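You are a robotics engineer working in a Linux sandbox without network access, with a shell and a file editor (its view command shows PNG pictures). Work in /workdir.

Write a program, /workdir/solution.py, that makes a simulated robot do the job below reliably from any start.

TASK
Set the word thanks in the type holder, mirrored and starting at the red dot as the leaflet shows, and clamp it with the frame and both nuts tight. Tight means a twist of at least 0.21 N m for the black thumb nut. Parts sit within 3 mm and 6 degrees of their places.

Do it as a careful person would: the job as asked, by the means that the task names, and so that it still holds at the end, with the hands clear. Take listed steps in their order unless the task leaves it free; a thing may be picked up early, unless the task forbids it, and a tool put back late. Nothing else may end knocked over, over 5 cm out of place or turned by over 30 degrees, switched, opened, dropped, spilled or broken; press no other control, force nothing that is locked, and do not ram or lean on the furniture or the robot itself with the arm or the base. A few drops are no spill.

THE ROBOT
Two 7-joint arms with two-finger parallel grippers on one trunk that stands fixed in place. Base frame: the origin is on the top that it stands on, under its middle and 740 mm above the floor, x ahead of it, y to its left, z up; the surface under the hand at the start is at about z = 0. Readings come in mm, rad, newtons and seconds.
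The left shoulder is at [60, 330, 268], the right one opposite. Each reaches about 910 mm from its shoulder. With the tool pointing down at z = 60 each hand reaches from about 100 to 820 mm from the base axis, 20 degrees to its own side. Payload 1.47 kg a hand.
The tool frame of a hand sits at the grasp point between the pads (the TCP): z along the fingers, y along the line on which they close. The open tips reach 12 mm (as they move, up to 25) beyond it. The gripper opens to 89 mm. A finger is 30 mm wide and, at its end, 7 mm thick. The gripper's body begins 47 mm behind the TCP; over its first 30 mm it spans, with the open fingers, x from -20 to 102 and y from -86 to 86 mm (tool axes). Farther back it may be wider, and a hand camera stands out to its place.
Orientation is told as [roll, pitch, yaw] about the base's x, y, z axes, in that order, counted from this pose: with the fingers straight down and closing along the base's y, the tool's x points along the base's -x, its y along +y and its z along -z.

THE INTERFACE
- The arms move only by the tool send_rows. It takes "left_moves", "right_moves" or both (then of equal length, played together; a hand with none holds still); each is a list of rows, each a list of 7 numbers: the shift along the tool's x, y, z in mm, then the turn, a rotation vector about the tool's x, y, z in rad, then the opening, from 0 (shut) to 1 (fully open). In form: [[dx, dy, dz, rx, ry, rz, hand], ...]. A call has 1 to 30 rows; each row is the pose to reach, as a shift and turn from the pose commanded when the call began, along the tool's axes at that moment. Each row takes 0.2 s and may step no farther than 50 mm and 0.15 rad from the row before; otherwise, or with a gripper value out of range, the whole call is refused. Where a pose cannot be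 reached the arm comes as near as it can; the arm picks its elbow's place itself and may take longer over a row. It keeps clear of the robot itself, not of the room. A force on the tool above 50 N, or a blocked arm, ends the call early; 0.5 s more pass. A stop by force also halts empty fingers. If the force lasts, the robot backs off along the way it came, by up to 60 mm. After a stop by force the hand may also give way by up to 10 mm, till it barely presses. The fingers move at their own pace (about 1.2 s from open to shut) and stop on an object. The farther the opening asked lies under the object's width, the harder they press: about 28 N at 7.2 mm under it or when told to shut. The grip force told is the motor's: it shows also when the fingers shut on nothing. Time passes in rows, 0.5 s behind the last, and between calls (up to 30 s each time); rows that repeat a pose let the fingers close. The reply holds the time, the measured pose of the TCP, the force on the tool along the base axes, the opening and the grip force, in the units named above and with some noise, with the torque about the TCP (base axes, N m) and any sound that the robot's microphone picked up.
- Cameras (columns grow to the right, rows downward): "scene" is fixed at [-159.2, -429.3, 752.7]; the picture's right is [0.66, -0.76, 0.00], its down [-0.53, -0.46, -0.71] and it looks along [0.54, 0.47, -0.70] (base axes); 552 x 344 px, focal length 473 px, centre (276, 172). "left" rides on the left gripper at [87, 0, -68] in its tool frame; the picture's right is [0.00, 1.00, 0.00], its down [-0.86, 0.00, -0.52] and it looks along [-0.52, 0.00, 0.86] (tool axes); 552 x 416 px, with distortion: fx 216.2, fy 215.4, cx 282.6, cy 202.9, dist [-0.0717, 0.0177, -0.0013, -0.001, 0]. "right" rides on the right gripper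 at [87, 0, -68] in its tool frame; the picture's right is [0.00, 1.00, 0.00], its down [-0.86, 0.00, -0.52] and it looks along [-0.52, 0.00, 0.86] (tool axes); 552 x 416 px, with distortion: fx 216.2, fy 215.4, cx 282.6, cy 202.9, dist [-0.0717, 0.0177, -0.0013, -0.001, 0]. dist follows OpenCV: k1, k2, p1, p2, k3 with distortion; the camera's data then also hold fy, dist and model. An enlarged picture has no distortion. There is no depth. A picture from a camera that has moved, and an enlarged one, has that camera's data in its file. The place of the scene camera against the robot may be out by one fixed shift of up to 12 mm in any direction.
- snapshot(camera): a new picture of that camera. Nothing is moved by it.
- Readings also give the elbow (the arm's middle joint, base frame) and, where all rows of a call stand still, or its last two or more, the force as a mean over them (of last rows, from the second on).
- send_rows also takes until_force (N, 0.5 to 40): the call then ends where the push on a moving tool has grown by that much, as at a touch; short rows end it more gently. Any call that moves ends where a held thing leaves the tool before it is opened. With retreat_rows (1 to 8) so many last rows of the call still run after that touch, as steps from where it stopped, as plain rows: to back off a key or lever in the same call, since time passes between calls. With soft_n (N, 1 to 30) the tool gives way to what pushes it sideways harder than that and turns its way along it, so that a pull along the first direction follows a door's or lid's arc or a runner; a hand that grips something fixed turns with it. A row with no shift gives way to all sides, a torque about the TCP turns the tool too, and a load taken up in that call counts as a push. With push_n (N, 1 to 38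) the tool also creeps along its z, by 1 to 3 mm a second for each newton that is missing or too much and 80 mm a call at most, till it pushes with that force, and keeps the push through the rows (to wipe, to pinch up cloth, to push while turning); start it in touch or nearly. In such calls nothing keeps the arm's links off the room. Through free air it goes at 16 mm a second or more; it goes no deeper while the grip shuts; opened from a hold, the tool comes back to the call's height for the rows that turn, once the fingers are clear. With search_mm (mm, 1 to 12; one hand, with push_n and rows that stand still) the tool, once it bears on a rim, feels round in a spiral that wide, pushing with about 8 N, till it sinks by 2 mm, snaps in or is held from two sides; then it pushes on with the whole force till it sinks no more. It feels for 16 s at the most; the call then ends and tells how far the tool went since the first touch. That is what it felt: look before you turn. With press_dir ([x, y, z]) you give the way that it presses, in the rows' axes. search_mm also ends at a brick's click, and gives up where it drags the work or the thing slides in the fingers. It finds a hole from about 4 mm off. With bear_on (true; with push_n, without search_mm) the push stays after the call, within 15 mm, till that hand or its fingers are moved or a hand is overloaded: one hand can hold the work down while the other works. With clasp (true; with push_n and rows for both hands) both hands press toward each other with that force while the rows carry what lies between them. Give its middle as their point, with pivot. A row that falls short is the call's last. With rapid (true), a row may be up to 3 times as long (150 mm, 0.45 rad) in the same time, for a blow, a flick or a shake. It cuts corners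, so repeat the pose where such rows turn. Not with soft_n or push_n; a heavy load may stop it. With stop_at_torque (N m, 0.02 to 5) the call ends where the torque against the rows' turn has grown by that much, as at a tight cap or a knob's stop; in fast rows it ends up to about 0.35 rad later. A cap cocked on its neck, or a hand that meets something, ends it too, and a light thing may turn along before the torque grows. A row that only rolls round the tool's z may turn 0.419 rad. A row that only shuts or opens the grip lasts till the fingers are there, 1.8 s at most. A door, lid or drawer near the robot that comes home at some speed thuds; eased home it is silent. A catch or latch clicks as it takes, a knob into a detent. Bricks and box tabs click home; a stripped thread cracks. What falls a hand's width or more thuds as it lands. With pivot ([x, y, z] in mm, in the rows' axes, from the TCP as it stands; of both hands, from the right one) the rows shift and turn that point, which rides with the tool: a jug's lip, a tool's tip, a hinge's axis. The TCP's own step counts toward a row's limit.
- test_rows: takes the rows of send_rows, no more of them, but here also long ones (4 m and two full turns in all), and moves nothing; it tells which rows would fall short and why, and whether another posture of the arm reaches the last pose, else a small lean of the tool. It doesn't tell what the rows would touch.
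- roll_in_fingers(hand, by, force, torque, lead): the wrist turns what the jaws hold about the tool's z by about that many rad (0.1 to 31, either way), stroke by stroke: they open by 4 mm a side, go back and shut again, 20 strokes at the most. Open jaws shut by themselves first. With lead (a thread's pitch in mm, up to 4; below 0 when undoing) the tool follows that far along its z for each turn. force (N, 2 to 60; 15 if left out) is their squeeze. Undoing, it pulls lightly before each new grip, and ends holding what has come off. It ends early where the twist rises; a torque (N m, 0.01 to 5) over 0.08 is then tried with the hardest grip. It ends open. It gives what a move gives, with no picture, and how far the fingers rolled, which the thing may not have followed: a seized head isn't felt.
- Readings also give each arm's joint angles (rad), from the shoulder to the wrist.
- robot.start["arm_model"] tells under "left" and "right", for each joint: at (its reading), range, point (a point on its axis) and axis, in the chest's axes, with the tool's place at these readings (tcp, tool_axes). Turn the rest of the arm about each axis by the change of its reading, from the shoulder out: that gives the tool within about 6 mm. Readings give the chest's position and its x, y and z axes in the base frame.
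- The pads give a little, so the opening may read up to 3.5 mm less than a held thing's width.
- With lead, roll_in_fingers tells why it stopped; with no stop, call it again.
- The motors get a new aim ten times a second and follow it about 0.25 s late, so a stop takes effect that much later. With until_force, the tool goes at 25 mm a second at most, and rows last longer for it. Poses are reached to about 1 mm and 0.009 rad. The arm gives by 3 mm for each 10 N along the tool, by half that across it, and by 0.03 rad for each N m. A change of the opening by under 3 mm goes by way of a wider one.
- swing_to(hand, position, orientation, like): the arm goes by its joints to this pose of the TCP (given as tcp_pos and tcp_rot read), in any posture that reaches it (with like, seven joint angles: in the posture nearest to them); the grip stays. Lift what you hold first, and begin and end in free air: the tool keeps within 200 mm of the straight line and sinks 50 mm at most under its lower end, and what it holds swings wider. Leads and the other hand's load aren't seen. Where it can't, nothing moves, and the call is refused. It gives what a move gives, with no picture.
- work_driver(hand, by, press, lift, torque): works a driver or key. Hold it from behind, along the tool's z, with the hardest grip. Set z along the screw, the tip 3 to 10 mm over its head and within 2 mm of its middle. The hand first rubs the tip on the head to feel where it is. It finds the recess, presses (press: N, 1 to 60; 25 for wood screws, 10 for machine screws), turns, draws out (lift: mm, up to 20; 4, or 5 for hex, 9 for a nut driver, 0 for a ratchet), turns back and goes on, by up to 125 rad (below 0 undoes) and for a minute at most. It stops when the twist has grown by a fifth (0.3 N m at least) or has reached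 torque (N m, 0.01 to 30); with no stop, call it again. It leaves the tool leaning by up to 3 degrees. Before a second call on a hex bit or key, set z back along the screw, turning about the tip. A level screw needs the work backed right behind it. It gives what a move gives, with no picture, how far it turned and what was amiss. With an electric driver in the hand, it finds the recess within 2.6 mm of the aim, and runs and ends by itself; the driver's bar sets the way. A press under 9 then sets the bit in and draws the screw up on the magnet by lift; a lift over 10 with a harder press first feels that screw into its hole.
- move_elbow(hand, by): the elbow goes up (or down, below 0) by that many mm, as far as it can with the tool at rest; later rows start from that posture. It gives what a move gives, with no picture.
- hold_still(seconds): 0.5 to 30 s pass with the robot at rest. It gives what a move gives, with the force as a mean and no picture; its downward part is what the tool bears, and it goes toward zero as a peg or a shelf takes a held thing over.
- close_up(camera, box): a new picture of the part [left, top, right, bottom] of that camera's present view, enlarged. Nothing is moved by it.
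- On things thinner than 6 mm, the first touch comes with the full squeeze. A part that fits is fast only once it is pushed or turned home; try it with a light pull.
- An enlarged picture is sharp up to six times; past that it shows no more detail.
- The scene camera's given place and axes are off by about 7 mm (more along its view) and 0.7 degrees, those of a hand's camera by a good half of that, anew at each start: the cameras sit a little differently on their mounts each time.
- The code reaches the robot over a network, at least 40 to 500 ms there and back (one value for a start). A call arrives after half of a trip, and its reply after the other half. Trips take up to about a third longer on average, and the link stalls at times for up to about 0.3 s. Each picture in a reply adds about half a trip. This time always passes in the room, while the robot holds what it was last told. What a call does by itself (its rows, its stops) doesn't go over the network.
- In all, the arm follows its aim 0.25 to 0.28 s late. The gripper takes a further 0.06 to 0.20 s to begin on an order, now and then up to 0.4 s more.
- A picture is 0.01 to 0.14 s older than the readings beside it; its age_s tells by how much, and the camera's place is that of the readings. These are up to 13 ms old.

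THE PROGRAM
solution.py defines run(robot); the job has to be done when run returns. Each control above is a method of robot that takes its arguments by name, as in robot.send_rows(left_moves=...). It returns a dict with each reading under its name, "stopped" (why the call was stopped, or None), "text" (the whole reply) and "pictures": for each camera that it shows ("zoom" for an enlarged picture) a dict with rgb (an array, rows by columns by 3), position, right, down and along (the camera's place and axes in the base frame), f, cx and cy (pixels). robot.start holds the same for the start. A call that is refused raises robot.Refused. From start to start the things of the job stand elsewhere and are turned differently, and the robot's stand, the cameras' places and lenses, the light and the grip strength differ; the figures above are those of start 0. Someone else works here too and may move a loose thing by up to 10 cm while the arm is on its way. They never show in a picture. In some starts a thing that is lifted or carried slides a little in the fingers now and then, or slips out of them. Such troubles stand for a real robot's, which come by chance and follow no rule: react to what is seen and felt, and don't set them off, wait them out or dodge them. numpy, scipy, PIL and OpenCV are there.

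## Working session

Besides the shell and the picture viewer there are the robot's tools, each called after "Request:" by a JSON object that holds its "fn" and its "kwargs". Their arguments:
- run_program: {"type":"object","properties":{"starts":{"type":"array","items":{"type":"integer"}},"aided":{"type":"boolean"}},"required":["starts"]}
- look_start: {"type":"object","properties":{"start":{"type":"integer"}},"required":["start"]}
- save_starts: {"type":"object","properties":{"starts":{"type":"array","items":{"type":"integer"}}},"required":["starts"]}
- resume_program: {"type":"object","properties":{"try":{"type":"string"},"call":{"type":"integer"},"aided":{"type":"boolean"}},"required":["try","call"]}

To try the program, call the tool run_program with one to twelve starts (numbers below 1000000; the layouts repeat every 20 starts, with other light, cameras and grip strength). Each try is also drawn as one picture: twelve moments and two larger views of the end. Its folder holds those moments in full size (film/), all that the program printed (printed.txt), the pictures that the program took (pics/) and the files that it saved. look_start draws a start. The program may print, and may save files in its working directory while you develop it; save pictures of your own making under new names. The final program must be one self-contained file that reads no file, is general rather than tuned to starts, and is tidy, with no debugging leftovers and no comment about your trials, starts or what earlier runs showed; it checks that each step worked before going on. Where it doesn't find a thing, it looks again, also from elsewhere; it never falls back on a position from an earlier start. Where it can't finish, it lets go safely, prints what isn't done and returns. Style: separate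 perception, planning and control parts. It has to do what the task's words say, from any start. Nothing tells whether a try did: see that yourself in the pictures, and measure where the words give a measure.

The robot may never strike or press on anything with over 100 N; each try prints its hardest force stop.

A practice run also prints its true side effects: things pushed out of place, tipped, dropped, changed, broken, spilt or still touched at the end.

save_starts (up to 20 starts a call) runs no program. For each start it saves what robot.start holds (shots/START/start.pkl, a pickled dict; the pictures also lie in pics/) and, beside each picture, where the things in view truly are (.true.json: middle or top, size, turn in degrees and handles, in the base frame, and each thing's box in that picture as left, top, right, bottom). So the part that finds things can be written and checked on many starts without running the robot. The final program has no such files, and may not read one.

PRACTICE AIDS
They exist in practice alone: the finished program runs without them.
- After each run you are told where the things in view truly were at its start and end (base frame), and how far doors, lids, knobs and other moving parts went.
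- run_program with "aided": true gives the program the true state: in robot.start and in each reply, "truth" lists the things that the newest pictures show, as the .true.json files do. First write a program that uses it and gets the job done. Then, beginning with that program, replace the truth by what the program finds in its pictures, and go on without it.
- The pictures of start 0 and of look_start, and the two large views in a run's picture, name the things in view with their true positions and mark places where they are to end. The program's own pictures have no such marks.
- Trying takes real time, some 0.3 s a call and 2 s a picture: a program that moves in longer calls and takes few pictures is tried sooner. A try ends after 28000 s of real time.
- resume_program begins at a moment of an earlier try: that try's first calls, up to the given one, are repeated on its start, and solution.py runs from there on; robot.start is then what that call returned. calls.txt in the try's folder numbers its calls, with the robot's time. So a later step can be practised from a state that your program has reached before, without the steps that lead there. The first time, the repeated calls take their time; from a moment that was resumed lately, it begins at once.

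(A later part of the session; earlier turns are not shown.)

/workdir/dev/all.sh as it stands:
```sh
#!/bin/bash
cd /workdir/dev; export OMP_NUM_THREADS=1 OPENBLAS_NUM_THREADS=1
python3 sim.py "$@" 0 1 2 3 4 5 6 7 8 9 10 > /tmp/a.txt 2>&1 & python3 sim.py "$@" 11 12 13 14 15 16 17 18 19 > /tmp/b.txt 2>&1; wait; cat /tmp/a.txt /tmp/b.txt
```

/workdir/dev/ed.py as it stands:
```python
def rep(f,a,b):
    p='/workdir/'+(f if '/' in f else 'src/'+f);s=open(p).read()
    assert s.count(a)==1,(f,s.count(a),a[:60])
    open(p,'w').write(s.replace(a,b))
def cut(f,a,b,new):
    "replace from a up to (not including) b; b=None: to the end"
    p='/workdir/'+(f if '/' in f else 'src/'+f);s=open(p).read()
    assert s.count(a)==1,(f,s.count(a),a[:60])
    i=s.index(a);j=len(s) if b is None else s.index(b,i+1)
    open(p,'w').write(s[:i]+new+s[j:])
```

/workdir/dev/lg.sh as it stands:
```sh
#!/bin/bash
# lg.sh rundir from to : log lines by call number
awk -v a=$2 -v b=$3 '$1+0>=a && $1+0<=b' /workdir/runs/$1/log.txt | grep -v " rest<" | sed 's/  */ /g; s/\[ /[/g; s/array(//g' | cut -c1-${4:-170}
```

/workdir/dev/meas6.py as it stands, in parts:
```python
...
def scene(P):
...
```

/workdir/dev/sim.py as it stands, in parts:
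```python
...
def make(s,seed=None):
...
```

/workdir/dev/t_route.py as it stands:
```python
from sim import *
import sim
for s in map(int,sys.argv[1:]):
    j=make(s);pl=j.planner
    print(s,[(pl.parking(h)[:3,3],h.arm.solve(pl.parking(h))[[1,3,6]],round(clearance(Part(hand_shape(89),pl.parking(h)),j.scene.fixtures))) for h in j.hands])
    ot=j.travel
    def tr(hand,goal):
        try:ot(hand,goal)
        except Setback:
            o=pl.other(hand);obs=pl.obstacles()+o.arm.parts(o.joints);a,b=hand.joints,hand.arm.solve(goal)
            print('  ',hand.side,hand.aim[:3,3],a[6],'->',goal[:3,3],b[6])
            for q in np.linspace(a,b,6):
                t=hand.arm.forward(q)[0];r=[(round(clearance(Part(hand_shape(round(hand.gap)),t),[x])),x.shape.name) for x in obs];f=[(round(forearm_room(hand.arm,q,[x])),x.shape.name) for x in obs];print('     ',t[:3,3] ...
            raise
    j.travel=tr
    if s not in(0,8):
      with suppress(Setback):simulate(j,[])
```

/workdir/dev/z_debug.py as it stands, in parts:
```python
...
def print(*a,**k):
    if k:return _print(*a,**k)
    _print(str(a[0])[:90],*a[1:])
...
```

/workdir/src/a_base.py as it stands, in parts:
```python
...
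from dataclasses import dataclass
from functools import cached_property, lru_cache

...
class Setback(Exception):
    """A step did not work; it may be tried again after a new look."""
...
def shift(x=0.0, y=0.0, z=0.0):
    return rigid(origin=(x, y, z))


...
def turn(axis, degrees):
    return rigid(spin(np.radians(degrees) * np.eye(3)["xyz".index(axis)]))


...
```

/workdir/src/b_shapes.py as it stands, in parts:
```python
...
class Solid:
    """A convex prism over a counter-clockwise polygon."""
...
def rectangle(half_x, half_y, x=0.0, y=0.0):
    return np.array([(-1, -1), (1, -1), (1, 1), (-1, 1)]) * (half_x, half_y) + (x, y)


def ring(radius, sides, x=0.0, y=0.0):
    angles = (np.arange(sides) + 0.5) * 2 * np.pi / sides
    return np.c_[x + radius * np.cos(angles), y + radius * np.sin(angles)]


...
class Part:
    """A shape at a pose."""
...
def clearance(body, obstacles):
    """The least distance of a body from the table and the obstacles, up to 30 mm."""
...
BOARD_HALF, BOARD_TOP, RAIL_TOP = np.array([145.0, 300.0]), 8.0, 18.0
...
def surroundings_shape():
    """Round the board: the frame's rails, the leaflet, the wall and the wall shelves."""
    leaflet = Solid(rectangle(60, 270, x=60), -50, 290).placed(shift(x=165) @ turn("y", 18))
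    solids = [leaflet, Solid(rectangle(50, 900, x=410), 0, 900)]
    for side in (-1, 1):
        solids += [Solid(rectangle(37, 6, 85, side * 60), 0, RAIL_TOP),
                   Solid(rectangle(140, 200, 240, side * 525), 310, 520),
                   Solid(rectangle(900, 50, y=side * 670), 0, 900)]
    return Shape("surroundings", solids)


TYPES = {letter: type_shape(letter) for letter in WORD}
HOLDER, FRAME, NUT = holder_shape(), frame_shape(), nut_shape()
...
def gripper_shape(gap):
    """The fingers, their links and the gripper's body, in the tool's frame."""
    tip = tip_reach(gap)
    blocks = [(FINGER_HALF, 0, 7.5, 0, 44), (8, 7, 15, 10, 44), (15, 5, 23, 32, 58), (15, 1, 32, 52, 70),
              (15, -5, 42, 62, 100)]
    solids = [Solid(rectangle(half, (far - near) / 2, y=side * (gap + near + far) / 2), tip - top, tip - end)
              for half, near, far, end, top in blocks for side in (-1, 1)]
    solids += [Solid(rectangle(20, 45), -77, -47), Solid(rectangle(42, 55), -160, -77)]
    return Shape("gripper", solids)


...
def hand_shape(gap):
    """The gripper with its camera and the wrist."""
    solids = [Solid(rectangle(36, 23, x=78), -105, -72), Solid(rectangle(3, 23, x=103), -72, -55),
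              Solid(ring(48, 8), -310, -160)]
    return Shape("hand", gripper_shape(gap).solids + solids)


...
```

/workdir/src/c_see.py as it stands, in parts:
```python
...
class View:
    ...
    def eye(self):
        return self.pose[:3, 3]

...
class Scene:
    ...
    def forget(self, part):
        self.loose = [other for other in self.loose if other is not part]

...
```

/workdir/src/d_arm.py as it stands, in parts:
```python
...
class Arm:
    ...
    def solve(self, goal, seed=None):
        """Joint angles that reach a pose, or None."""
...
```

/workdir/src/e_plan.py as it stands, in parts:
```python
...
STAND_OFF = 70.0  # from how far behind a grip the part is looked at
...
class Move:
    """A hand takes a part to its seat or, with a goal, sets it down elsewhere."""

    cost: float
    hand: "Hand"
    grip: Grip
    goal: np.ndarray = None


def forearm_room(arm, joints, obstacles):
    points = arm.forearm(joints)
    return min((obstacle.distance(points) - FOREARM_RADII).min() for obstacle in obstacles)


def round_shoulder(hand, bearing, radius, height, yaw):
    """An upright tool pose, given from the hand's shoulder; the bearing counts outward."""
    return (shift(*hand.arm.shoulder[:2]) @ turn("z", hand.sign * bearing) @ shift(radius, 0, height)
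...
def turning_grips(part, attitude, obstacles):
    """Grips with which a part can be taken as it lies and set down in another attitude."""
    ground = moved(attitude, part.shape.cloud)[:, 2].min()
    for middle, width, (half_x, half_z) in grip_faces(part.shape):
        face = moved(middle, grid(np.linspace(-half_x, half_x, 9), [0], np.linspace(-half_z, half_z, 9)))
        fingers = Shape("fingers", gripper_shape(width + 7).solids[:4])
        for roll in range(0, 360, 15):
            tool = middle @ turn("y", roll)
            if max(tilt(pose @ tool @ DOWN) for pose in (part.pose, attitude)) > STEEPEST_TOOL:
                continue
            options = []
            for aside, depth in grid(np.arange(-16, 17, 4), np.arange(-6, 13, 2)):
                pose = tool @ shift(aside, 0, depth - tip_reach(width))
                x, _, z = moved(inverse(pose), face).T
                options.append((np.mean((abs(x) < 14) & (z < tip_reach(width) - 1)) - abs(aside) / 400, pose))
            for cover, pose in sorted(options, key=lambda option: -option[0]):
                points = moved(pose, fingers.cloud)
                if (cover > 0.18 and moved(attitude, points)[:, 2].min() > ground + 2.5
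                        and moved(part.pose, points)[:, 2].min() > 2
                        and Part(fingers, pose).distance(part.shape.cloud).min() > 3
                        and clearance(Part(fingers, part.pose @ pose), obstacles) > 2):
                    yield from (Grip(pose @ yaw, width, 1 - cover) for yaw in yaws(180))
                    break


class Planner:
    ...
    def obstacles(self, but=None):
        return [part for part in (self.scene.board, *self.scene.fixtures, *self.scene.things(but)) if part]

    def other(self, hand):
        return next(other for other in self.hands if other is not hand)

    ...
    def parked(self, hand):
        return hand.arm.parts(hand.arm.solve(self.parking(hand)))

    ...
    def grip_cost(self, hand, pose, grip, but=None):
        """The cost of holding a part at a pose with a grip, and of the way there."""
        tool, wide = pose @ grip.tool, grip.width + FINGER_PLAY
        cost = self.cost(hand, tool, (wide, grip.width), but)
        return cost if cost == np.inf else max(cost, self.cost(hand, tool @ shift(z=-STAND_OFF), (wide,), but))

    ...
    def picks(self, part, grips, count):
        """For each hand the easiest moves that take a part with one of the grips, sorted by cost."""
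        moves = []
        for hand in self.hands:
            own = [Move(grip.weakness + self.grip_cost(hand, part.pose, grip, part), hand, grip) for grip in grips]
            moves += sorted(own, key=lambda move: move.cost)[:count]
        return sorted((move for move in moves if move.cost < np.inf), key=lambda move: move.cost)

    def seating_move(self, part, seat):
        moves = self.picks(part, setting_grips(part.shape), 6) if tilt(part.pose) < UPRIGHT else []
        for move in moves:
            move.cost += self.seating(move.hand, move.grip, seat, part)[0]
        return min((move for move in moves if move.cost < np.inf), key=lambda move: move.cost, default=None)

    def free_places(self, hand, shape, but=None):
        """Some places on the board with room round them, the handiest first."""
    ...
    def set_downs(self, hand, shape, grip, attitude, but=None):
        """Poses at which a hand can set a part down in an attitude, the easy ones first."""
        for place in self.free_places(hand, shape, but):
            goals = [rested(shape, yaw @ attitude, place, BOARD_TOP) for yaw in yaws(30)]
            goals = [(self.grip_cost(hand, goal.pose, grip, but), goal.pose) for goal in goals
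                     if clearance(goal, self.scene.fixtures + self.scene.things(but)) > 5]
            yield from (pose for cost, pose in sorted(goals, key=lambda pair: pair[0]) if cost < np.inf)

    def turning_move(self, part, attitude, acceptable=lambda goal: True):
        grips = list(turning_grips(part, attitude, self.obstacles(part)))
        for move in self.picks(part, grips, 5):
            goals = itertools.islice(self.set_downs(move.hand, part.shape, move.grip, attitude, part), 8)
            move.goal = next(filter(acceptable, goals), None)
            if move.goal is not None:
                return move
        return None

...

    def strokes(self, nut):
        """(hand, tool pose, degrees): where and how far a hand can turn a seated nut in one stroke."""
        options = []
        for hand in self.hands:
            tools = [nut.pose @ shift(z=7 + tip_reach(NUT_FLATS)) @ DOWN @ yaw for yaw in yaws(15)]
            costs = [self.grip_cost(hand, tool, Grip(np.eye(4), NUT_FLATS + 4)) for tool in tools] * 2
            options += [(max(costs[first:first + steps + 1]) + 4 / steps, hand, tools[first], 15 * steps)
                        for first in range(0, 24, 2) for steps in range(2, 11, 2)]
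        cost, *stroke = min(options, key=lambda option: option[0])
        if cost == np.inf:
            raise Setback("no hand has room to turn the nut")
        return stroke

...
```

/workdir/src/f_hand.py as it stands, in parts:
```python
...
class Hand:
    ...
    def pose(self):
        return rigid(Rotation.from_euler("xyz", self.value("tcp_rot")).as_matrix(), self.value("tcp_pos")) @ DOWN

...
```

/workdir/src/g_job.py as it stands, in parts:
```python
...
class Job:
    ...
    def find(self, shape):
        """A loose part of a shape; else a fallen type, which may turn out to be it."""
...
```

```bash
cd /workdir/dev; export OMP_NUM_THREADS=1 OPENBLAS_NUM_THREADS=1; cat > t_grip.py <<'E'
from sim import *
s=int(sys.argv[1]);j=make(s);pl=j.planner;part=j.find(TYPES[sys.argv[2]])
for att in (np.eye(4),turn('y',90),turn('y',90)@turn('z',180)):
  print('att')
  for g in turning_grips(part,att,pl.obstacles(part)):
    t=part.pose@g.tool;o=[]
    for h in j.hands:
        obs=pl.obstacles(part)+pl.parked(pl.other(h))
        r=min((round(clearance(Part(hand_shape(round(gap)),t@shift(z=-b)),[x])),x.shape.name,b) for x in obs for gap in(g.width,g.width+10) for b in (0,STAND_OFF));q=h.arm.solve(t)
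        o+=[h.side[0],r,None if q is None else (round(forearm_room(h.arm,q,obs)),np.round(q[3:],1)),'%.1f'%pl.grip_cost(h,part.pose,g,part)]
    if min(o[1][0],o[5][0])>-25:print(g.width,'%.2f'%g.weakness,-t[:3,2],*o)
E
python3 t_grip.py 19 H; python3 t_grip.py 18 S
python3 - <<'E'
import cv2,numpy as np
ims=[cv2.imread(f'/workdir/shots/{s}/pics/000_scene.png') for s in (5,8,16,18,19,3)]
ims=[cv2.resize(i,(660,412)) for i in ims]
cv2.imwrite('m.png',np.vstack([np.hstack(ims[:3]),np.hstack(ims[3:])]))
E
```

```text
att
22.0 0.62 [ 0.25 -0.8   0.55] l (-12, 'board', 0) (12, array([1.4, 0.1, 1.8, 0.4])) inf r (-12, 'board', 0) (-17, array([ 3.2,  2. ,  0.9, -0.1])) inf
22.0 0.62 [ 0.25 -0.8   0.55] l (-8, 'link', 0) (12, array([ 1.4,  0.1,  1.8, -2.7])) inf r (6, 'letter N', 0) (-17, array([3.2, 2. , 0.9, 3. ])) inf
22.0 0.52 [-0.02 -0.49  0.87] l (-19, 'link', 70.0) (14, array([ 1.9, -0.1,  1.2,  0.5])) inf r (6, 'stand', 70.0) None inf
22.0 0.52 [-0.02 -0.49  0.87] l (-19, 'link', 70.0) (14, array([ 1.9, -0.1,  1.2, -2.6])) inf r (6, 'stand', 70.0) None inf
22.0 0.38 [-0.15 -0.28  0.95] l (2, 'link', 70.0) (-1, array([ 2.2, -0.2,  0.9,  0.6])) inf r (15, 'board', 0) (-21, array([ 3.2, -0.8,  0.1,  3.1])) inf
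22.0 0.38 [-0.15 -0.28  0.95] l (-10, 'stand', 0) (-1, array([ 2.2, -0.2,  0.9, -2.5])) inf r (-10, 'stand', 0) (-21, array([ 3.2, -0.8,  0.1, -0.1])) inf
22.0 0.22 [-0.28 -0.05  0.96] l (1, 'stand', 0) (-11, array([ 2.4, -0.5,  0.6,  0.9])) inf r (1, 'stand', 0) (32, array([ 3. , -0.7,  0.5, -3.1])) inf
22.0 0.22 [-0.28 -0.05  0.96] l (-22, 'stand', 70.0) (-11, array([ 2.4, -0.5,  0.6, -2.3])) inf r (-22, 'stand', 70.0) (32, array([ 3. , -0.7,  0.5,  0.1])) inf
22.0 0.38 [-0.39  0.18  0.9 ] l (-22, 'stand', 0) (-11, array([ 2.6, -1. ,  0.5,  1.3])) inf r (-22, 'stand', 0) (14, array([ 2.8, -0.5,  0.8, -3. ])) inf
32.0 0.66 [-0.15 -0.28  0.95] l (2, 'board', 0) (1, array([ 2.2, -0.2,  0.9,  0.6])) inf r (2, 'board', 0) (17, array([ 3.1, -1.3,  0. , -2.8])) inf
32.0 0.66 [-0.15 -0.28  0.95] l (-13, 'stand', 0) (1, array([ 2.2, -0.2,  0.9, -2.5])) inf r (-13, 'stand', 0) (17, array([ 3.1, -1.3,  0. ,  0.4])) inf
32.0 0.56 [-0.28 -0.05  0.96] l (1, 'stand', 0) (-7, array([ 2.4, -0.5,  0.6,  0.9])) inf r (1, 'stand', 0) (28, array([ 3. , -0.7,  0.4, -3. ])) inf
32.0 0.80 [-0.39  0.18  0.9 ] l (-22, 'stand', 0) (-6, array([ 2.6, -1.1,  0.5,  1.4])) inf r (-22, 'stand', 0) (19, array([ 2.8, -0.6,  0.8, -3. ])) inf
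24.0 0.37 [0.6  0.37 0.71] l (-4, 'board', 0) (87, array([2.5, 1.3, 0.8, 0.5])) inf r (-4, 'board', 0) (93, array([2.4, 0.4, 1.2, 0.4])) inf
24.0 0.37 [0.6  0.37 0.71] l (0, 'holder', 0) (87, array([ 2.5,  1.3,  0.8, -2.7])) inf r (0, 'holder', 0) (93, array([ 2.4,  0.4,  1.2, -2.8])) inf
24.0 0.37 [0.4  0.28 0.87] l (-3, 'stand', 0) (67, array([2.5, 1.1, 0.5, 0.7])) inf r (-3, 'stand', 0) (83, array([2.6, 0.3, 0.9, 0.5])) inf
24.0 0.37 [0.4  0.28 0.87] l (-3, 'stand', 0) (67, array([ 2.5,  1.1,  0.5, -2.4])) inf r (-3, 'stand', 0) (83, array([ 2.6,  0.3,  0.9, -2.7])) inf
24.0 0.31 [0.18 0.18 0.97] l (-9, 'stand', 0) (29, array([2.6, 0.7, 0.3, 1.3])) inf r (-9, 'stand', 0) (50, array([2.8, 0.2, 0.7, 0.7])) inf
24.0 0.31 [0.18 0.18 0.97] l (-9, 'stand', 0) (29, array([ 2.6,  0.7,  0.3, -1.9])) inf r (-9, 'stand', 0) (50, array([ 2.8,  0.2,  0.7, -2.5])) inf
24.0 0.26 [-0.05  0.07  1.  ] l (-10, 'stand', 0) (20, array([ 2.6, -0.1,  0.4,  2. ])) inf r (-10, 'stand', 0) (31, array([ 2.9, -0.1,  0.5,  1.1])) inf
24.0 0.26 [-0.05  0.07  1.  ] l (-10, 'stand', 0) (20, array([ 2.6, -0.1,  0.4, -1.1])) inf r (-10, 'stand', 0) (31, array([ 2.9, -0.1,  0.5, -2.1])) inf
24.0 0.22 [-0.28 -0.05  0.96] l (-7, 'stand', 0) (-7, array([ 2.4, -0.5,  0.6,  2.5])) inf r (-7, 'stand', 0) (28, array([ 3. , -0.7,  0.4,  1.7])) inf
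24.0 0.22 [-0.28 -0.05  0.96] l (-7, 'stand', 0) (-7, array([ 2.4, -0.5,  0.6, -0.7])) inf r (-7, 'stand', 0) (28, array([ 3. , -0.7,  0.4, -1.5])) inf
24.0 0.26 [-0.49 -0.17  0.86] l (-9, 'stand', 0) (-48, array([ 2.3, -0.6,  0.9,  2.7])) inf r (-9, 'stand', 0) (25, array([ 3. , -1.2,  0.6,  2.3])) inf
24.0 0.26 [-0.49 -0.17  0.86] l (-9, 'stand', 0) (-48, array([ 2.3, -0.6,  0.9, -0.5])) inf r (-9, 'stand', 0) (25, array([ 3. , -1.2,  0.6, -0.9])) inf
24.0 0.31 [-0.67 -0.27  0.7 ] l (-10, 'stand', 0) (-56, array([ 2.1, -0.7,  1.2,  2.8])) inf r (-10, 'stand', 0) (24, array([ 3. , -1.3,  0.8,  2.6])) inf
24.0 0.31 [-0.67 -0.27  0.7 ] l (-10, 'stand', 0) (-56, array([ 2.1, -0.7,  1.2, -0.4])) inf r (-10, 'stand', 0) (24, array([ 3. , -1.3,  0.8, -0.5])) inf
24.0 0.37 [-0.8  -0.36  0.49] l (-9, 'stand', 0) (-30, array([ 1.9, -0.7,  1.5,  2.8])) inf r (-9, 'stand', 0) (53, array([ 2.9, -1.3,  1.1,  2.9])) inf
att
22.0 0.79 [ 0.25 -0.8   0.55] l (-10, 'board', 0) (6, array([1.3, 0.1, 1.9, 0.4])) inf r (-10, 'board', 0) (-26, array([ 3.2,  1.9,  0.9, -0.1])) inf
22.0 0.79 [ 0.25 -0.8   0.55] l (-5, 'link', 0) (6, array([ 1.3,  0.1,  1.9, -2.7])) inf r (7, 'stand', 70.0) (-26, array([3.2, 1.9, 0.9, 3.1])) inf
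22.0 0.67 [-0.02 -0.49  0.87] l (-21, 'link', 70.0) (15, array([ 1.9, -0.1,  1.2,  0.5])) inf r (1, 'stand', 70.0) None inf
22.0 0.67 [-0.02 -0.49  0.87] l (-21, 'link', 70.0) (15, array([ 1.9, -0.1,  1.2, -2.6])) inf r (1, 'stand', 70.0) None inf
att
att
22.0 0.77 [-0.69 -0.22  0.69] l (0, 'stand', 0) (14, array([ 3. , -0.5,  1.1,  3. ])) inf r (0, 'stand', 0) (-50, array([ 1.9, -1.1,  0.9,  2.3])) inf
22.0 0.77 [-0.69 -0.22  0.69] l (-6, 'board', 0) (14, array([ 3. , -0.5,  1.1, -0.2])) inf r (-6, 'board', 0) (-50, array([ 1.9, -1.1,  0.9, -0.8])) inf
22.0 0.73 [-0.84 -0.26  0.48] l (4, 'board', 0) (47, array([ 2.8, -0.5,  1.2,  3.1])) inf r (4, 'board', 0) (-29, array([ 1.9, -1.3,  1.2,  2.5])) inf
att
22.0 0.76 [0.45 0.14 0.88] l (-8, 'stand', 0) (-43, array([3.3, 0.4, 1.1, 0.6])) inf r (-11, 'link', 70.0) (42, array([1.6, 0.5, 1.1, 0.8])) inf
22.0 0.76 [0.45 0.14 0.88] l (-8, 'stand', 0) (-43, array([ 3.3,  0.4,  1.1, -2.6])) inf r (-11, 'link', 70.0) (42, array([ 1.6,  0.5,  1.1, -2.4])) inf
22.0 0.66 [0.22 0.07 0.97] l (-9, 'stand', 0) None inf r (-23, 'link', 70.0) (27, array([1.8, 0.3, 0.9, 1. ])) inf
22.0 0.66 [0.22 0.07 0.97] l (-9, 'stand', 0) None inf r (-23, 'link', 70.0) (27, array([ 1.8,  0.3,  0.9, -2.2])) inf
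22.0 0.77 [-0.69 -0.22  0.69] l (0, 'stand', 0) (14, array([ 3. , -0.5,  1.1,  3. ])) inf r (0, 'stand', 0) (-50, array([ 1.9, -1.1,  0.9,  2.3])) inf
22.0 0.77 [-0.69 -0.22  0.69] l (-6, 'board', 0) (14, array([ 3. , -0.5,  1.1, -0.2])) inf r (-6, 'board', 0) (-50, array([ 1.9, -1.1,  0.9, -0.8])) inf
22.0 0.73 [-0.84 -0.26  0.48] l (4, 'board', 0) (47, array([ 2.8, -0.5,  1.2,  3.1])) inf r (4, 'board', 0) (-29, array([ 1.9, -1.3,  1.2,  2.5])) inf
32.0 0.66 [0.81 0.26 0.52] l (-3, 'letter A', 0) (48, array([ 2.9,  0.4,  1.2, -3.1])) inf r (-3, 'letter A', 0) (53, array([ 1. ,  0.7,  1.8, -2.4])) inf
32.0 0.52 [0.66 0.21 0.73] l (-3, 'board', 0) (18, array([3.1, 0.5, 1. , 0.2])) inf r (-3, 'board', 0) (59, array([1.3, 0.6, 1.5, 0.7])) inf
32.0 0.52 [0.66 0.21 0.73] l (2, 'stand', 0) (18, array([ 3.1,  0.5,  1. , -2.9])) inf r (2, 'stand', 0) (59, array([ 1.3,  0.6,  1.5, -2.4])) 1.0
32.0 0.54 [0.45 0.14 0.88] l (-9, 'stand', 0) (-36, array([3.3, 0.4, 1. , 0.5])) inf r (-9, 'stand', 0) (52, array([1.5, 0.5, 1.2, 0.8])) inf
32.0 0.54 [0.45 0.14 0.88] l (-9, 'stand', 0) (-36, array([ 3.3,  0.4,  1. , -2.7])) inf r (-9, 'stand', 0) (52, array([ 1.5,  0.5,  1.2, -2.4])) inf
32.0 0.57 [0.22 0.07 0.97] l (-12, 'stand', 0) None inf r (-19, 'link', 70.0) (32, array([1.7, 0.3, 0.9, 0.9])) inf
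32.0 0.57 [0.22 0.07 0.97] l (-12, 'stand', 0) None inf r (-19, 'link', 70.0) (32, array([ 1.7,  0.3,  0.9, -2.2])) inf
32.0 0.51 [-0.03 -0.01  1.  ] l (-14, 'stand', 0) None inf r (-22, 'link', 0) (7, array([ 1.9, -0. ,  0.7,  1.2])) inf
32.0 0.51 [-0.03 -0.01  1.  ] l (-14, 'stand', 0) None inf r (-22, 'link', 0) (7, array([ 1.9, -0. ,  0.7, -1.9])) inf
32.0 0.49 [-0.5  -0.16  0.85] l (-14, 'stand', 0) (-42, array([ 3.3, -0.5,  1.1,  2.6])) inf r (-14, 'stand', 0) (-28, array([ 1.9, -0.9,  0.7,  2. ])) inf
32.0 0.49 [-0.5  -0.16  0.85] l (-14, 'stand', 0) (-42, array([ 3.3, -0.5,  1.1, -0.5])) inf r (-14, 'stand', 0) (-28, array([ 1.9, -0.9,  0.7, -1.1])) inf
32.0 0.52 [-0.69 -0.22  0.69] l (-12, 'stand', 0) (12, array([ 3.1, -0.5,  1. ,  3. ])) inf r (-12, 'stand', 0) (-54, array([ 1.9, -1.2,  0.9,  2.3])) inf
32.0 0.52 [-0.69 -0.22  0.69] l (-12, 'stand', 0) (12, array([ 3.1, -0.5,  1. , -0.2])) inf r (-12, 'stand', 0) (-54, array([ 1.9, -1.2,  0.9, -0.8])) inf
32.0 0.52 [-0.84 -0.26  0.48] l (-8, 'stand', 0) (49, array([ 2.9, -0.5,  1.1,  3.1])) inf r (-8, 'stand', 0) (-41, array([ 1.9, -1.3,  1.1,  2.5])) inf
att
```

View /workdir/dev/m.png

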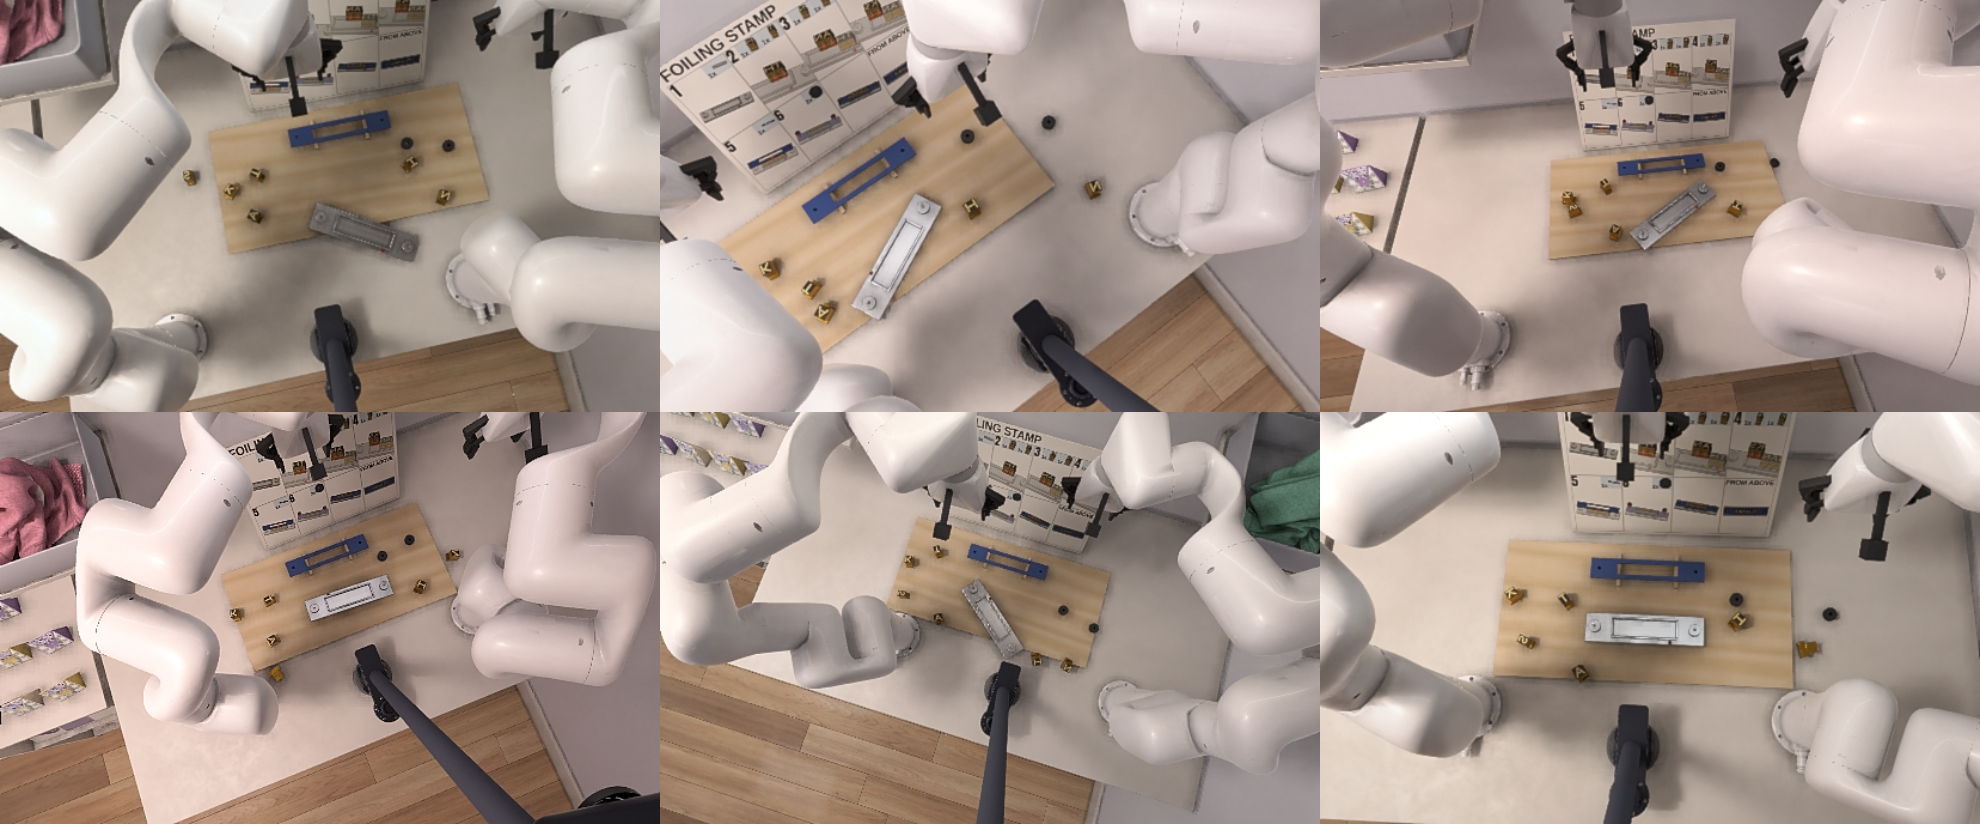

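```bash
cd /workdir; python3 - <<'E'
import sys;sys.path.insert(0,'dev')
from ed import *
rep('b_shapes.py','''    solids = [leaflet, Solid(rectangle(50, 900, x=410), 0, 900)]
    for side in (-1, 1):
        solids += [Solid(rectangle(37, 6, 85, side * 60), 0, RAIL_TOP),
                   Solid(rectangle(140, 200, 240, side * 525), 310, 520),
                   Solid(rectangle(900, 50, y=side * 670), 0, 900)]
''','''    solids = [leaflet, Solid(rectangle(50, 900, x=410), 0, 900), Solid(rectangle(900, 50, y=-670), 0, 900)]
    for side in (-1, 1):
        solids += [Solid(rectangle(37, 6, 85, side * 60), 0, RAIL_TOP),
                   Solid(rectangle(140, 200, 240, side * 525), 310, 520)]
''')
rep('b_shapes.py','the leaflet, the wall and the wall shelves','the leaflet, two walls and the wall shelves')
rep('b_shapes.py','Solid(rectangle(42, 55), -160, -77)','Solid(ring(1, 8) * (45, 60), -160, -77)')
rep('e_plan.py','for roll in range(0, 360, 15):','for roll in np.arange(0, 360, 7.5):')
cut('e_plan.py','    def turning_move','    def strokes','''    def turning_move(self, part, attitude, sequel=None):
        """Sets a part down in an attitude, where the move that the sequel plans for it is easy."""
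        grips = list(turning_grips(part, attitude, self.obstacles(part)))
        for move in self.picks(part, grips, 4):
            for move.goal in itertools.islice(self.set_downs(move.hand, part.shape, move.grip, attitude, part), 16):
                if not sequel or sequel(Part(part.shape, move.goal)).cost < EASY:
                    return move
        return NO_MOVE

    def next_move(self, part, seat):
        """Takes a part to its seat. Where that is not easy, stands it or else lays it in a free place."""
        def to_seat(part):
            return self.seating_move(part, seat)

        def stand_up(part):
            return self.turning_move(part, np.eye(4))

        plans = [to_seat, lambda part: self.turning_move(part, np.eye(4), part.shape is seat.shape and to_seat)]
        if part.shape is not FRAME:
            plans += [partial(self.turning_move, attitude=turn("y", side), sequel=stand_up) for side in (90, -90)]
        best = NO_MOVE
        for plan in plans:
            if best.cost >= EASY:
                best = min(best, plan(part))
        if best.cost == np.inf:
            raise Setback(f"no hand can take the {part.shape.name} where it is")
        return best

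''')
rep('a_base.py','cached_property, lru_cache','cached_property, lru_cache, partial')
rep('e_plan.py','''    goal: np.ndarray = None

''','''    goal: np.ndarray = None

    def __lt__(self, other):
        return self.cost < other.cost


NO_MOVE = Move(np.inf, None, None)
EASY = 1.8  # a move that costs less is taken without a search for a better one

''')
rep('e_plan.py','''        return min((move for move in moves if move.cost < np.inf), key=lambda move: move.cost, default=None)''','''        return min(moves, default=NO_MOVE)''')
rep('e_plan.py','''            moves += sorted(own, key=lambda move: move.cost)[:count]
        return sorted((move for move in moves if move.cost < np.inf), key=lambda move: move.cost)''','''            moves += sorted(own)[:count]
        return sorted(move for move in moves if move.cost < np.inf)''')
E
dev/all.sh
```

```text
0 Tl0.4 Hl0.7 Ar0.9~5 Nr0.5 Kl0.4~5 Sr1.0~5 fr0.7 nr0.3 [r150] nr0.5 [l150] 25s
1 Tl0.4 Hr0.6 Ar0.6 Nl1.0~4 Kl0.5 Sr0.9~5 fr0.7 nr0.5 [l150] nr0.5 [r150] 23s
2 Tl0.4 Hl0.8 Ar0.8~5 Nl0.9~5 Kl0.5 Sl0.6 fr0.7~5 nr0.2 [r150] nr0.8~4 [l150] 24s
3 Tr0.6~6 Hl0.9~6 Ar0.7~7 Nl1.2*(w32 t14>90 4s) Nl0.4*(w32 t0>90 7s) Nr1.5*(w22 t30>0 1s) Nr0.6 Kr1.1 Sr0.9 fr0.6 nr0.9 [r150] nr1.8 [l150] 58s
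4 Tl0.3 Hl0.8 Al0.5 Nl0.9 Kl0.7 Sr0.8~5 fr0.6 nr0.5 [l150] nr0.3 [r150] 21s
5 Tl0.4 Hr0.9~4 Al0.7 Nl1.1 Kl0.7 Sl0.7 fl1.0 nr0.6~4 [r150] nl1.2~5 [l120] 21s
6 Tl0.4~4 FAIL no free way for the right hand 11s
7 Tl0.4 Hl0.8 Al0.5 Nl0.9 Kl0.5 Sl1.0*(w32 t38>90 2s) Sl1.6*(w22 t45>0 1s) Sl0.4 fr0.7~5 nr0.3 [r150] nr0.5 [l150] 28s
8 Tr1.0 Hr0.6 Ar1.0 Nl1.2~5 Kl0.3 Sl1.1 fl0.5 nr0.7 [r150] nr0.8 [l150] 20s
9 Tl0.4 Hr0.6 Al0.7~4 Nl0.9 Kl0.5 Sl1.0 fl0.7 nr0.6~4 [r150] nr0.9 [l150] 20s
10 Tl0.8~4 Hl0.6 Ar1.4~4 Nl0.7~5 Kl0.5*(w22 t8>0 2s) Kl0.4 Sl0.8*(w22 t45>0 4s) Sl0.5 fl0.5 nr0.5~6 [r150] nr0.6 [r150] 33s
11 Tl0.4 Hl0.8 Ar0.7~5 Nl0.9~4 Kl0.7 Sr0.8~5 fr0.6 nr1.0 [l150] nr0.4~5 [r150] 27s
12 Tl0.4 Hr0.6 Al1.3~4 Nr0.8*(w21 t30>0 3s) Nr0.5 Kl0.5 Sr1.0~5 fr0.7 nr0.6 [r150] nr0.7 [l150] 26s
13 Tl0.8~4 Hr0.7~4 Ar1.1 Nr0.6 Kl0.3*(w22 t0>0 3s) Kl0.6 Sl0.7*(w22 t30>0 3s) Sl0.4 fl0.7 nr0.6~4 [r150] nr0.4 [l150] 33s
14 Tl0.4 Hl1.0 Al0.7*(w32 t23>90 3s) Al1.3*(w22 t30>0 2s) Al0.9 Nl1.1 Kl0.6 Sl0.8*(w32 t23>90 2s) Sl1.5*(w22 t45>0 1s) Sl0.6 fl1.0 nr0.5~4 [r150] nl1.2~4 [l150] 34s
15 Tl0.4~4 Hr0.4~6 Ar0.9 Nr0.9 Kl0.4~5 Sl0.8*(w16 t38>0 3s) Sl0.3 fl0.6 nr0.4~6 [r150] nr1.3~4 [l150] 30s
16 Tr0.4 Hr1.0 Ar0.6 Nl1.5~5 Kr0.6~5 Sl0.5 fr0.5~4 nr0.3 [r150] nr0.5*(w27 t14>0 5s) nr0.3 [r150] 27s
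17 Tl0.3~4 Hl0.7 Al0.6 Nl0.9 Kl1.2 Sl0.9 fl0.7 nl0.8 [l150] nl1.0 [l150] 19s
18 Tl0.6~5 Hl0.8 Ar0.9~7 Nl1.1~6 Kr0.9~7 FAIL no hand can take the letter S where it is 28s
19 Tr0.9~5 Hr0.7*(w24 t30>0 3s) FAIL no free way for the right hand 12s
```

```bash
cd /workdir/dev; export OMP_NUM_THREADS=1 OPENBLAS_NUM_THREADS=1; python3 t_route.py 6 19 & python3 t_grip.py 18 S | grep -v "inf r.*inf$" ; wait; cat > t.py <<'E'
from sim import *
j=make(18);pl=j.planner;part=j.find(TYPES['S'])
for p in list(j.scene.loose):
    if 'letter' in p.shape.name and p is not part:j.scene.forget(p)
for side in (90,-90):
  att=turn('y',side)
  for m in pl.picks(part,list(turning_grips(part,att,pl.obstacles(part))),4):
    print(side,m.hand.side,m.cost,m.grip.width,-(part.pose@m.grip.tool)[:3,2],list(pl.free_places(m.hand,part.shape,part)))
    for g in itertools.islice(pl.set_downs(m.hand,part.shape,m.grip,att,part),16):
        n=pl.turning_move(Part(part.shape,g),np.eye(4));print('   ',g[:3,3],g[:3,2],n.cost,n.grip and n.grip.weakness)
E
python3 t.py
```

```text
att
att
32.0 0.52 [0.74 0.23 0.63] l (2, 'board', 0) (29, array([ 3. ,  0.4,  1.1, -3. ])) inf r (2, 'board', 0) (44, array([ 1.1,  0.7,  1.6, -2.4])) 1.1
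32.0 0.52 [0.66 0.21 0.73] l (2, 'stand', 0) (18, array([ 3.1,  0.5,  1. , -2.9])) inf r (2, 'stand', 0) (59, array([ 1.3,  0.6,  1.5, -2.4])) 1.0
att
6 [(array([217.35, 517.8 , 220.  ]), array([-0.83,  2.73,  0.52]), 30), (array([ 260.82, -470.4 ,  220.  ]), array([-0.83,  2.73, -0.  ]), 25)]
   right [ 260.82 -470.4   220.  ] -0.0003492933396898046 -> [  72.15 -112.52   87.32] -0.5302763165675106
      [ 260.8  -470.38  220.  ] (25, 'surroundings') (101, 'stand')
      [ 295.16 -374.57  187.43] (27, 'surroundings') (84, 'stand')
      [ 286.98 -275.58  158.27] (30, 'board') (70, 'stand')
      [ 240.1  -190.58  132.19] (30, 'board') (48, 'stand')
      [ 163.97 -133.19  108.69] (-15, 'stand') (56, 'stand')
      [  72.17 -112.62   87.19] (10, 'stand') (52, 'stand')
19 [(array([217.35, 517.7 , 220.  ]), array([-0.83,  2.73,  0.52]), 30), (array([ 272.31, -452.48,  220.  ]), array([-0.83,  2.73, -1.57]), 15)]
   right [105.91 -69.34  66.58] 0.5187403025533656 -> [ 320.   -173.33   89.64] 0.7048945933869222
      [105.91 -69.34  66.58] (-5, 'stand') (91, 'stand')
      [140.01 -71.97  70.36] (23, 'holder') (77, 'stand')
      [181.37 -79.13  75.19] (30, 'board') (57, 'stand')
      [228.29 -96.11  80.43] (-1, 'surroundings') (47, 'stand')
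      [ 276.52 -126.94   85.45] (-19, 'surroundings') (45, 'stand')
      [ 320.   -173.33   89.65] (6, 'surroundings') (43, 'stand')
90 right 1.4765149843114214 32.0 [0.66 0.21 0.73] [array([ 360., -190.,   16.]), array([160., 170.,  16.]), array([240., 170.,  16.]), array([ 220., -230.,   16.])]
    [ 351.5  -175.28   16.25] [ 0.5  -0.87  0.  ] inf None
    [ 345.28 -181.5    16.25] [ 0.87 -0.5   0.  ] inf None
    [ 360.   -173.     16.25] [-0. -1.  0.] 2.131577106175326 0.7337037037037037
    [174.72 161.5   16.25] [-0.87  0.5   0.  ] inf None
    [177.   170.    16.25] [-1.  0.  0.] inf None
    [168.5  155.28  16.25] [-0.5   0.87  0.  ] inf None
    [248.5  155.28  16.25] [-0.5   0.87  0.  ] inf None
    [254.72 161.5   16.25] [-0.87  0.5   0.  ] inf None
    [240.   153.    16.25] [0. 1. 0.] 3.068918599044203 0.6990123456790124
    [ 211.5  -215.28   16.25] [ 0.5  -0.87  0.  ] inf None
90 right 1.593604023276562 32.0 [0.74 0.23 0.63] [array([ 360., -190.,   16.]), array([160., 170.,  16.]), array([240., 170.,  16.]), array([ 220., -230.,   16.])]
    [ 351.5  -175.28   16.25] [ 0.5  -0.87  0.  ] inf None
    [ 360.   -173.     16.25] [-0. -1.  0.] 2.131577106175326 0.7337037037037037
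    [ 345.28 -181.5    16.25] [ 0.87 -0.5   0.  ] inf None
    [ 351.5  -204.72   16.25] [0.5  0.87 0.  ] inf None
    [174.72 161.5   16.25] [-0.87  0.5   0.  ] inf None
    [177.   170.    16.25] [-1.  0.  0.] inf None
    [168.5  155.28  16.25] [-0.5   0.87  0.  ] inf None
    [248.5  155.28  16.25] [-0.5   0.87  0.  ] inf None
```

```bash
cd /workdir; dev/lg.sh 020_start7 205 470 190 | grep -E "SEE (inspect|measure_load) letter|PLAN|SETBACK|set_gap<pick|TRUTH"; echo; dev/lg.sh 020_start14 120 310 190 | grep -E "SEE (inspect|measure_load) letter|PLAN|SETBACK|set_gap<pick|TRUTH"
```

```text
215 333 set_gap<pick r [190.4 251.7 27.8] F [0.4 -0.7 -0.2] Tz -0.01 gap 32.1 26.3 
216 335 set_gap<pick r [190.6 251.7 28.9] F [-0.2 -0.7 0. ] Tz -0.02 gap 32.8 0.0 
216 SETBACK the fingers missed the letter S
249 PLAN letter S [191.9 252.2 8.2] left cost 1.12 w 32.0 weak 0.54 tooltilt 31 ([419.9, 192. , 16.2]), 90) cpu 2.3
255 SEE inspect letter S 0.94 [204.4 238.9 8.2 -101.3 40.9 101.4] tilt 89.9 cpu 0.2 ('err', [-0.8, 0.7, 0.3]))
260 406 set_gap<pick l [200.1 243.5 33. ] F [0.5 -0.4 -0.3] Tz -0.02 gap 32.1 28.3 
266 SEE measure_load letter S 0.93 [18.8 0.1 17.2 0. 120.1 -0. ] tilt 120.1 cpu 0.0 ('err', [-0.6, 0.4, 0.1]))
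270 TRUTH letter s type [420. 208. 16.] yaw -43.0 tilt 90
273 SEE inspect letter S 0.95 [420. 192.1 16.1 -69.9 68.9 69.8] tilt 90.0 cpu 0.2 ('err', [-0.3, 1.1, 0.1]))
273 PLAN letter S [419.7 209.1 16.1] left cost 1.03 w 22.0 weak 0.60 tooltilt 30 ([419.9, 209. , 8. ]), 0) cpu 0.4
281 SEE inspect letter S 0.97 [420.2 189.8 16.1 -69.8 68.8 69.9] tilt 89.9 cpu 0.2 ('err', [-0.1, -1.2, 0.2]))
290 454 set_gap<pick l [419.7 221.7 39.3] F [0.3 -0.4 0.7] Tz -0.02 gap 32.3 27.3 
291 455 set_gap<pick l [419.7 221.7 39.3] F [0.5 0.1 0.8] Tz -0.02 gap 32.3 0.0 
291 SETBACK the fingers missed the letter S
310 PLAN letter S [419.8 207.5 17.9] left cost 1.60 w 22.0 weak 0.70 tooltilt 50 ([419.9, 209. , 8. ]), 0) cpu 0.3
318 SEE inspect letter S 0.89 [419.6 191.3 16.1 -69.6 68.4 70.6] tilt 89.3 cpu 0.2 ('err', [0.3, 0.3, 0.3]))
319 TRUTH letter s type [390. 205. 16.] yaw -27.0 tilt 90
320 TRUTH letter s type [338. 199. 16.] yaw -12.0 tilt 90
327 522 set_gap<pick l [418.8 225.4 40.1] F [-0.3 -0.2 -1. ] Tz -0.01 gap 9.5 0.2 
328 523 set_gap<pick l [418.8 225.5 40.1] F [0.5 -0.7 0.4] Tz -0.05 gap 32.5 0.1 
328 SETBACK the fingers missed the letter S
349 PLAN letter S [337.8 198. 16. ] left cost 1.18 w 22.0 weak 0.60 tooltilt 30 ([419.9, 209. , 8. ]), 0) cpu 0.4
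355 SEE inspect letter S 0.97 [339. 180.9 16.2 -70.5 68.4 70.5] tilt 89.9 cpu 0.2 ('err', [0.5, -1.1, 0.2]))
362 578 set_gap<pick l [338.2 212.2 39.4] F [0. 1.5 -0.5] Tz -0.01 gap 32.0 28.0 
363 579 set_gap<pick l [338.2 212.1 39.3] F [-0.4 0.1 1.1] Tz 0.04 gap 32.0 0.0 
363 SETBACK the fingers missed the letter S
382 PLAN letter S [338. 199.4 16.7] left cost 1.50 w 22.0 weak 0.70 tooltilt 44 ([419.9, 209. , 8. ]), 0) cpu 1.0
388 SEE inspect letter S 0.89 [338.9 182.3 16. -70. 67.9 70.7] tilt 89.3 cpu 0.2 ('err', [-0.6, 0.3, 0.2]))
397 631 set_gap<pick l [338.5 217.3 40.2] F [0.3 -0.2 0.1] Tz 0.0 gap 22.2 28.2 
403 SEE measure_load letter S 0.72 [10.2 2.9 35.5 -0. 30.5 0. ] tilt 30.5 cpu 0.1 ('err', [-2.8, 10.2, 3.5]))
406 TRUTH letter s type [420. 203. 25.] yaw -60.0 tilt 0
409 SEE inspect letter S 0.89 [421.2 202.3 7.8 0. 0. 120.4] tilt 0.0 cpu 0.1 ('err', [1.2, -0.7, -0.2]))
409 PLAN letter S [421.2 202.3 24.8] left cost 0.37 w 22.0 weak 0.00 tooltilt 0 None cpu 0.6
414 SEE inspect letter S 0.94 [419.7 203.9 7.8 0. 0. 120.3] tilt 0.0 cpu 0.1 ('err', [-0.3, 0.9, -0.2]))
423 674 set_gap<pick l [425.2 194.8 48.5] F [0.4 -0.4 -0.7] Tz 0.01 gap 21.9 27.9 
429 SEE measure_load letter S 0.88 [-9.5 0.1 39.7 0.4 -0. -180. ] tilt 0.2 cpu 0.1 ('err', [0.1, 1. , 0.5]))
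439 TRUTH letter s type [328. 21. 37.] yaw 89.0 tilt 0
442 PLAN frame [452.3 -31.6 20.5] right cost 0.65 w 44.0 weak 0.00 tooltilt 0 None cpu 0.6
455 729 set_gap<pick r [451.4 -31.9 39.8] F [1.1 0.4 0. ] Tz 0.06 gap 44.0 28.1 
467 TRUTH blue clamp frame [326. -31. 35.] yaw -91.0 tilt 0
470 PLAN nut [368.4 -273.4 14.9] right cost 0.34 w 27.1 weak 0.00 tooltilt 0 None cpu 3.3

122 SEE measure_load letter H 0.90 [8.1 0.1 39.9 0. -0.4 -0. ] tilt 0.4 cpu 0.1 ('err', [-0.5, -0.1, 0.9]))
132 TRUTH letter h type [235. -133. 38.] yaw -58.0 tilt 5
135 PLAN letter N [186.6 132.3 11.2] left cost 0.77 w 32.0 weak 0.33 tooltilt 16 ([333.8, 58.6, 18.5]), 90) cpu 1.8
140 SEE inspect letter A 0.95 [202.8 127.1 11.3 -117.9 17.8 118.4] tilt 89.8 cpu 0.4 ('err', [-0.4, 0.1, 0.3]))
140 PLAN letter A [186.6 132.1 11.3] left cost 0.72 w 32.0 weak 0.43 tooltilt 30 ([336.1, 50.1, 19.2]), 90) cpu 1.5
145 SEE inspect letter A 0.95 [202.9 127.2 11.3 -13.4 -89.4 -13.5] tilt 90.1 cpu 0.5 ('err', [-0.3, 0.2, 0.2]))
145 PLAN letter A [186.7 132.2 11.2] left cost 0.72 w 32.0 weak 0.43 tooltilt 30 ([336.1, 50.1, 19.3]), 90) cpu 2.1
150 SEE inspect letter A 0.95 [202.7 127.1 11.3 -118.1 17.7 117.9] tilt 90.1 cpu 0.5 ('err', [-0.6, 0.1, 0.3]))
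150 PLAN letter A [186.4 132.1 11.3] left cost 0.72 w 32.0 weak 0.43 tooltilt 30 ([336.1, 50.1, 19.2]), 90) cpu 1.8
155 SEE inspect letter A 0.95 [202.4 127.3 11.2 -118. 17.7 118. ] tilt 90.0 cpu 0.5 ('err', [-0.8, 0.3, 0.2]))
160 218 set_gap<pick l [199.8 128.5 32.5] F [0.2 0. 0.2] Tz -0.01 gap 32.0 28.1 
166 SEE measure_load letter A 0.92 [13.5 0.1 16.1 -0. 120.2 -0. ] tilt 120.2 cpu 0.0 ('err', [0.3, -0.2, 0.9]))
170 TRUTH letter a type [319. 50. 19.] yaw 179.0 tilt 90
173 SEE inspect letter A 0.95 [335.3 49.7 19.3 0.2 -90.2 0. ] tilt 90.2 cpu 0.4 ('err', [-0.7, -0.4, 0.2]))
173 PLAN letter A [318.3 49.6 19.2] left cost 1.00 w 22.0 weak 0.42 tooltilt 30 ([319.1, 50.1, 8. ]), 0) cpu 0.4
179 SEE inspect letter A 0.81 [337. 50.2 19.1 0.1 -89.6 0.1] tilt 89.6 cpu 0.5 ('err', [1. , 0.2, 0.2]))
186 255 set_gap<pick l [307.3 50.2 39.5] F [1.3 0.5 0.2] Tz -0.01 gap 31.9 27.8 
187 256 set_gap<pick l [307.1 50.2 39.4] F [0.3 -0.1 0.3] Tz 0.0 gap 32.6 0.1 
187 SETBACK the fingers missed the letter A
210 PLAN letter A [318.7 50.4 19.4] right cost 1.07 w 22.0 weak 0.42 tooltilt 30 ([440.3, -329.5, 8. ]), 0) cpu 0.5
216 SEE inspect letter A 0.96 [337.9 51.1 19.2 0.1 -90.2 0.1] tilt 90.2 cpu 0.4 ('err', [1.9, 1.1, 0.2]))
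221 301 set_gap<pick r [308. 50.9 39.4] F [0.2 0.1 -0.4] Tz 0.01 gap 31.9 27.9 
222 302 set_gap<pick r [307.9 50.9 39.3] F [0.6 -0.8 0.3] Tz 0.01 gap 31.9 0.3 
222 SETBACK the fingers missed the letter A
248 PLAN letter A [317.8 52. 19.6] left cost 1.98 w 22.0 weak 0.49 tooltilt 32 ([339. , 70.2, 8. ]), 0) cpu 1.6
254 SEE inspect letter A 0.82 [335.1 52. 19.1 0.2 -89.8 0.1] tilt 89.8 cpu 0.5 ('err', [1.1, -0.1, 0.1]))
254 PLAN letter A [318.1 51.9 19.1] left cost 1.94 w 22.0 weak 0.42 tooltilt 30 ([339. , 70.2, 8. ]), 0) cpu 1.5
259 SEE inspect letter A 0.81 [334.8 52. 19.1 0.1 -89.7 0.2] tilt 89.7 cpu 0.5 ('err', [0.8, -0. , 0.2]))
264 366 set_gap<pick l [304.5 51.9 39.9] F [-0.2 -0.1 1.2] Tz 0.01 gap 32.1 26.6 
265 367 set_gap<pick l [304.4 52.1 39.7] F [-0.5 0.1 0.8] Tz 0.01 gap 32.5 0.1 
265 SETBACK the fingers missed the letter A
291 PLAN letter A [318. 51.6 19.2] right cost 2.05 w 22.0 weak 0.49 tooltilt 30 ([440.3, -329.5, 8. ]), 0) cpu 1.6
297 SEE inspect letter A 0.93 [336.1 52.6 19.2 0.5 -90.2 0.4] tilt 90.2 cpu 0.5 ('err', [1.1, 0.4, 0.2]))
302 418 set_gap<pick r [305.1 52.2 40.3] F [0.7 0.4 0. ] Tz -0.01 gap 31.9 27.6 
303 419 set_gap<pick r [305.1 52.2 40.1] F [0. 0.2 -0.7] Tz 0.04 gap 31.9 0.3 
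303 SETBACK the fingers missed the letter A
```

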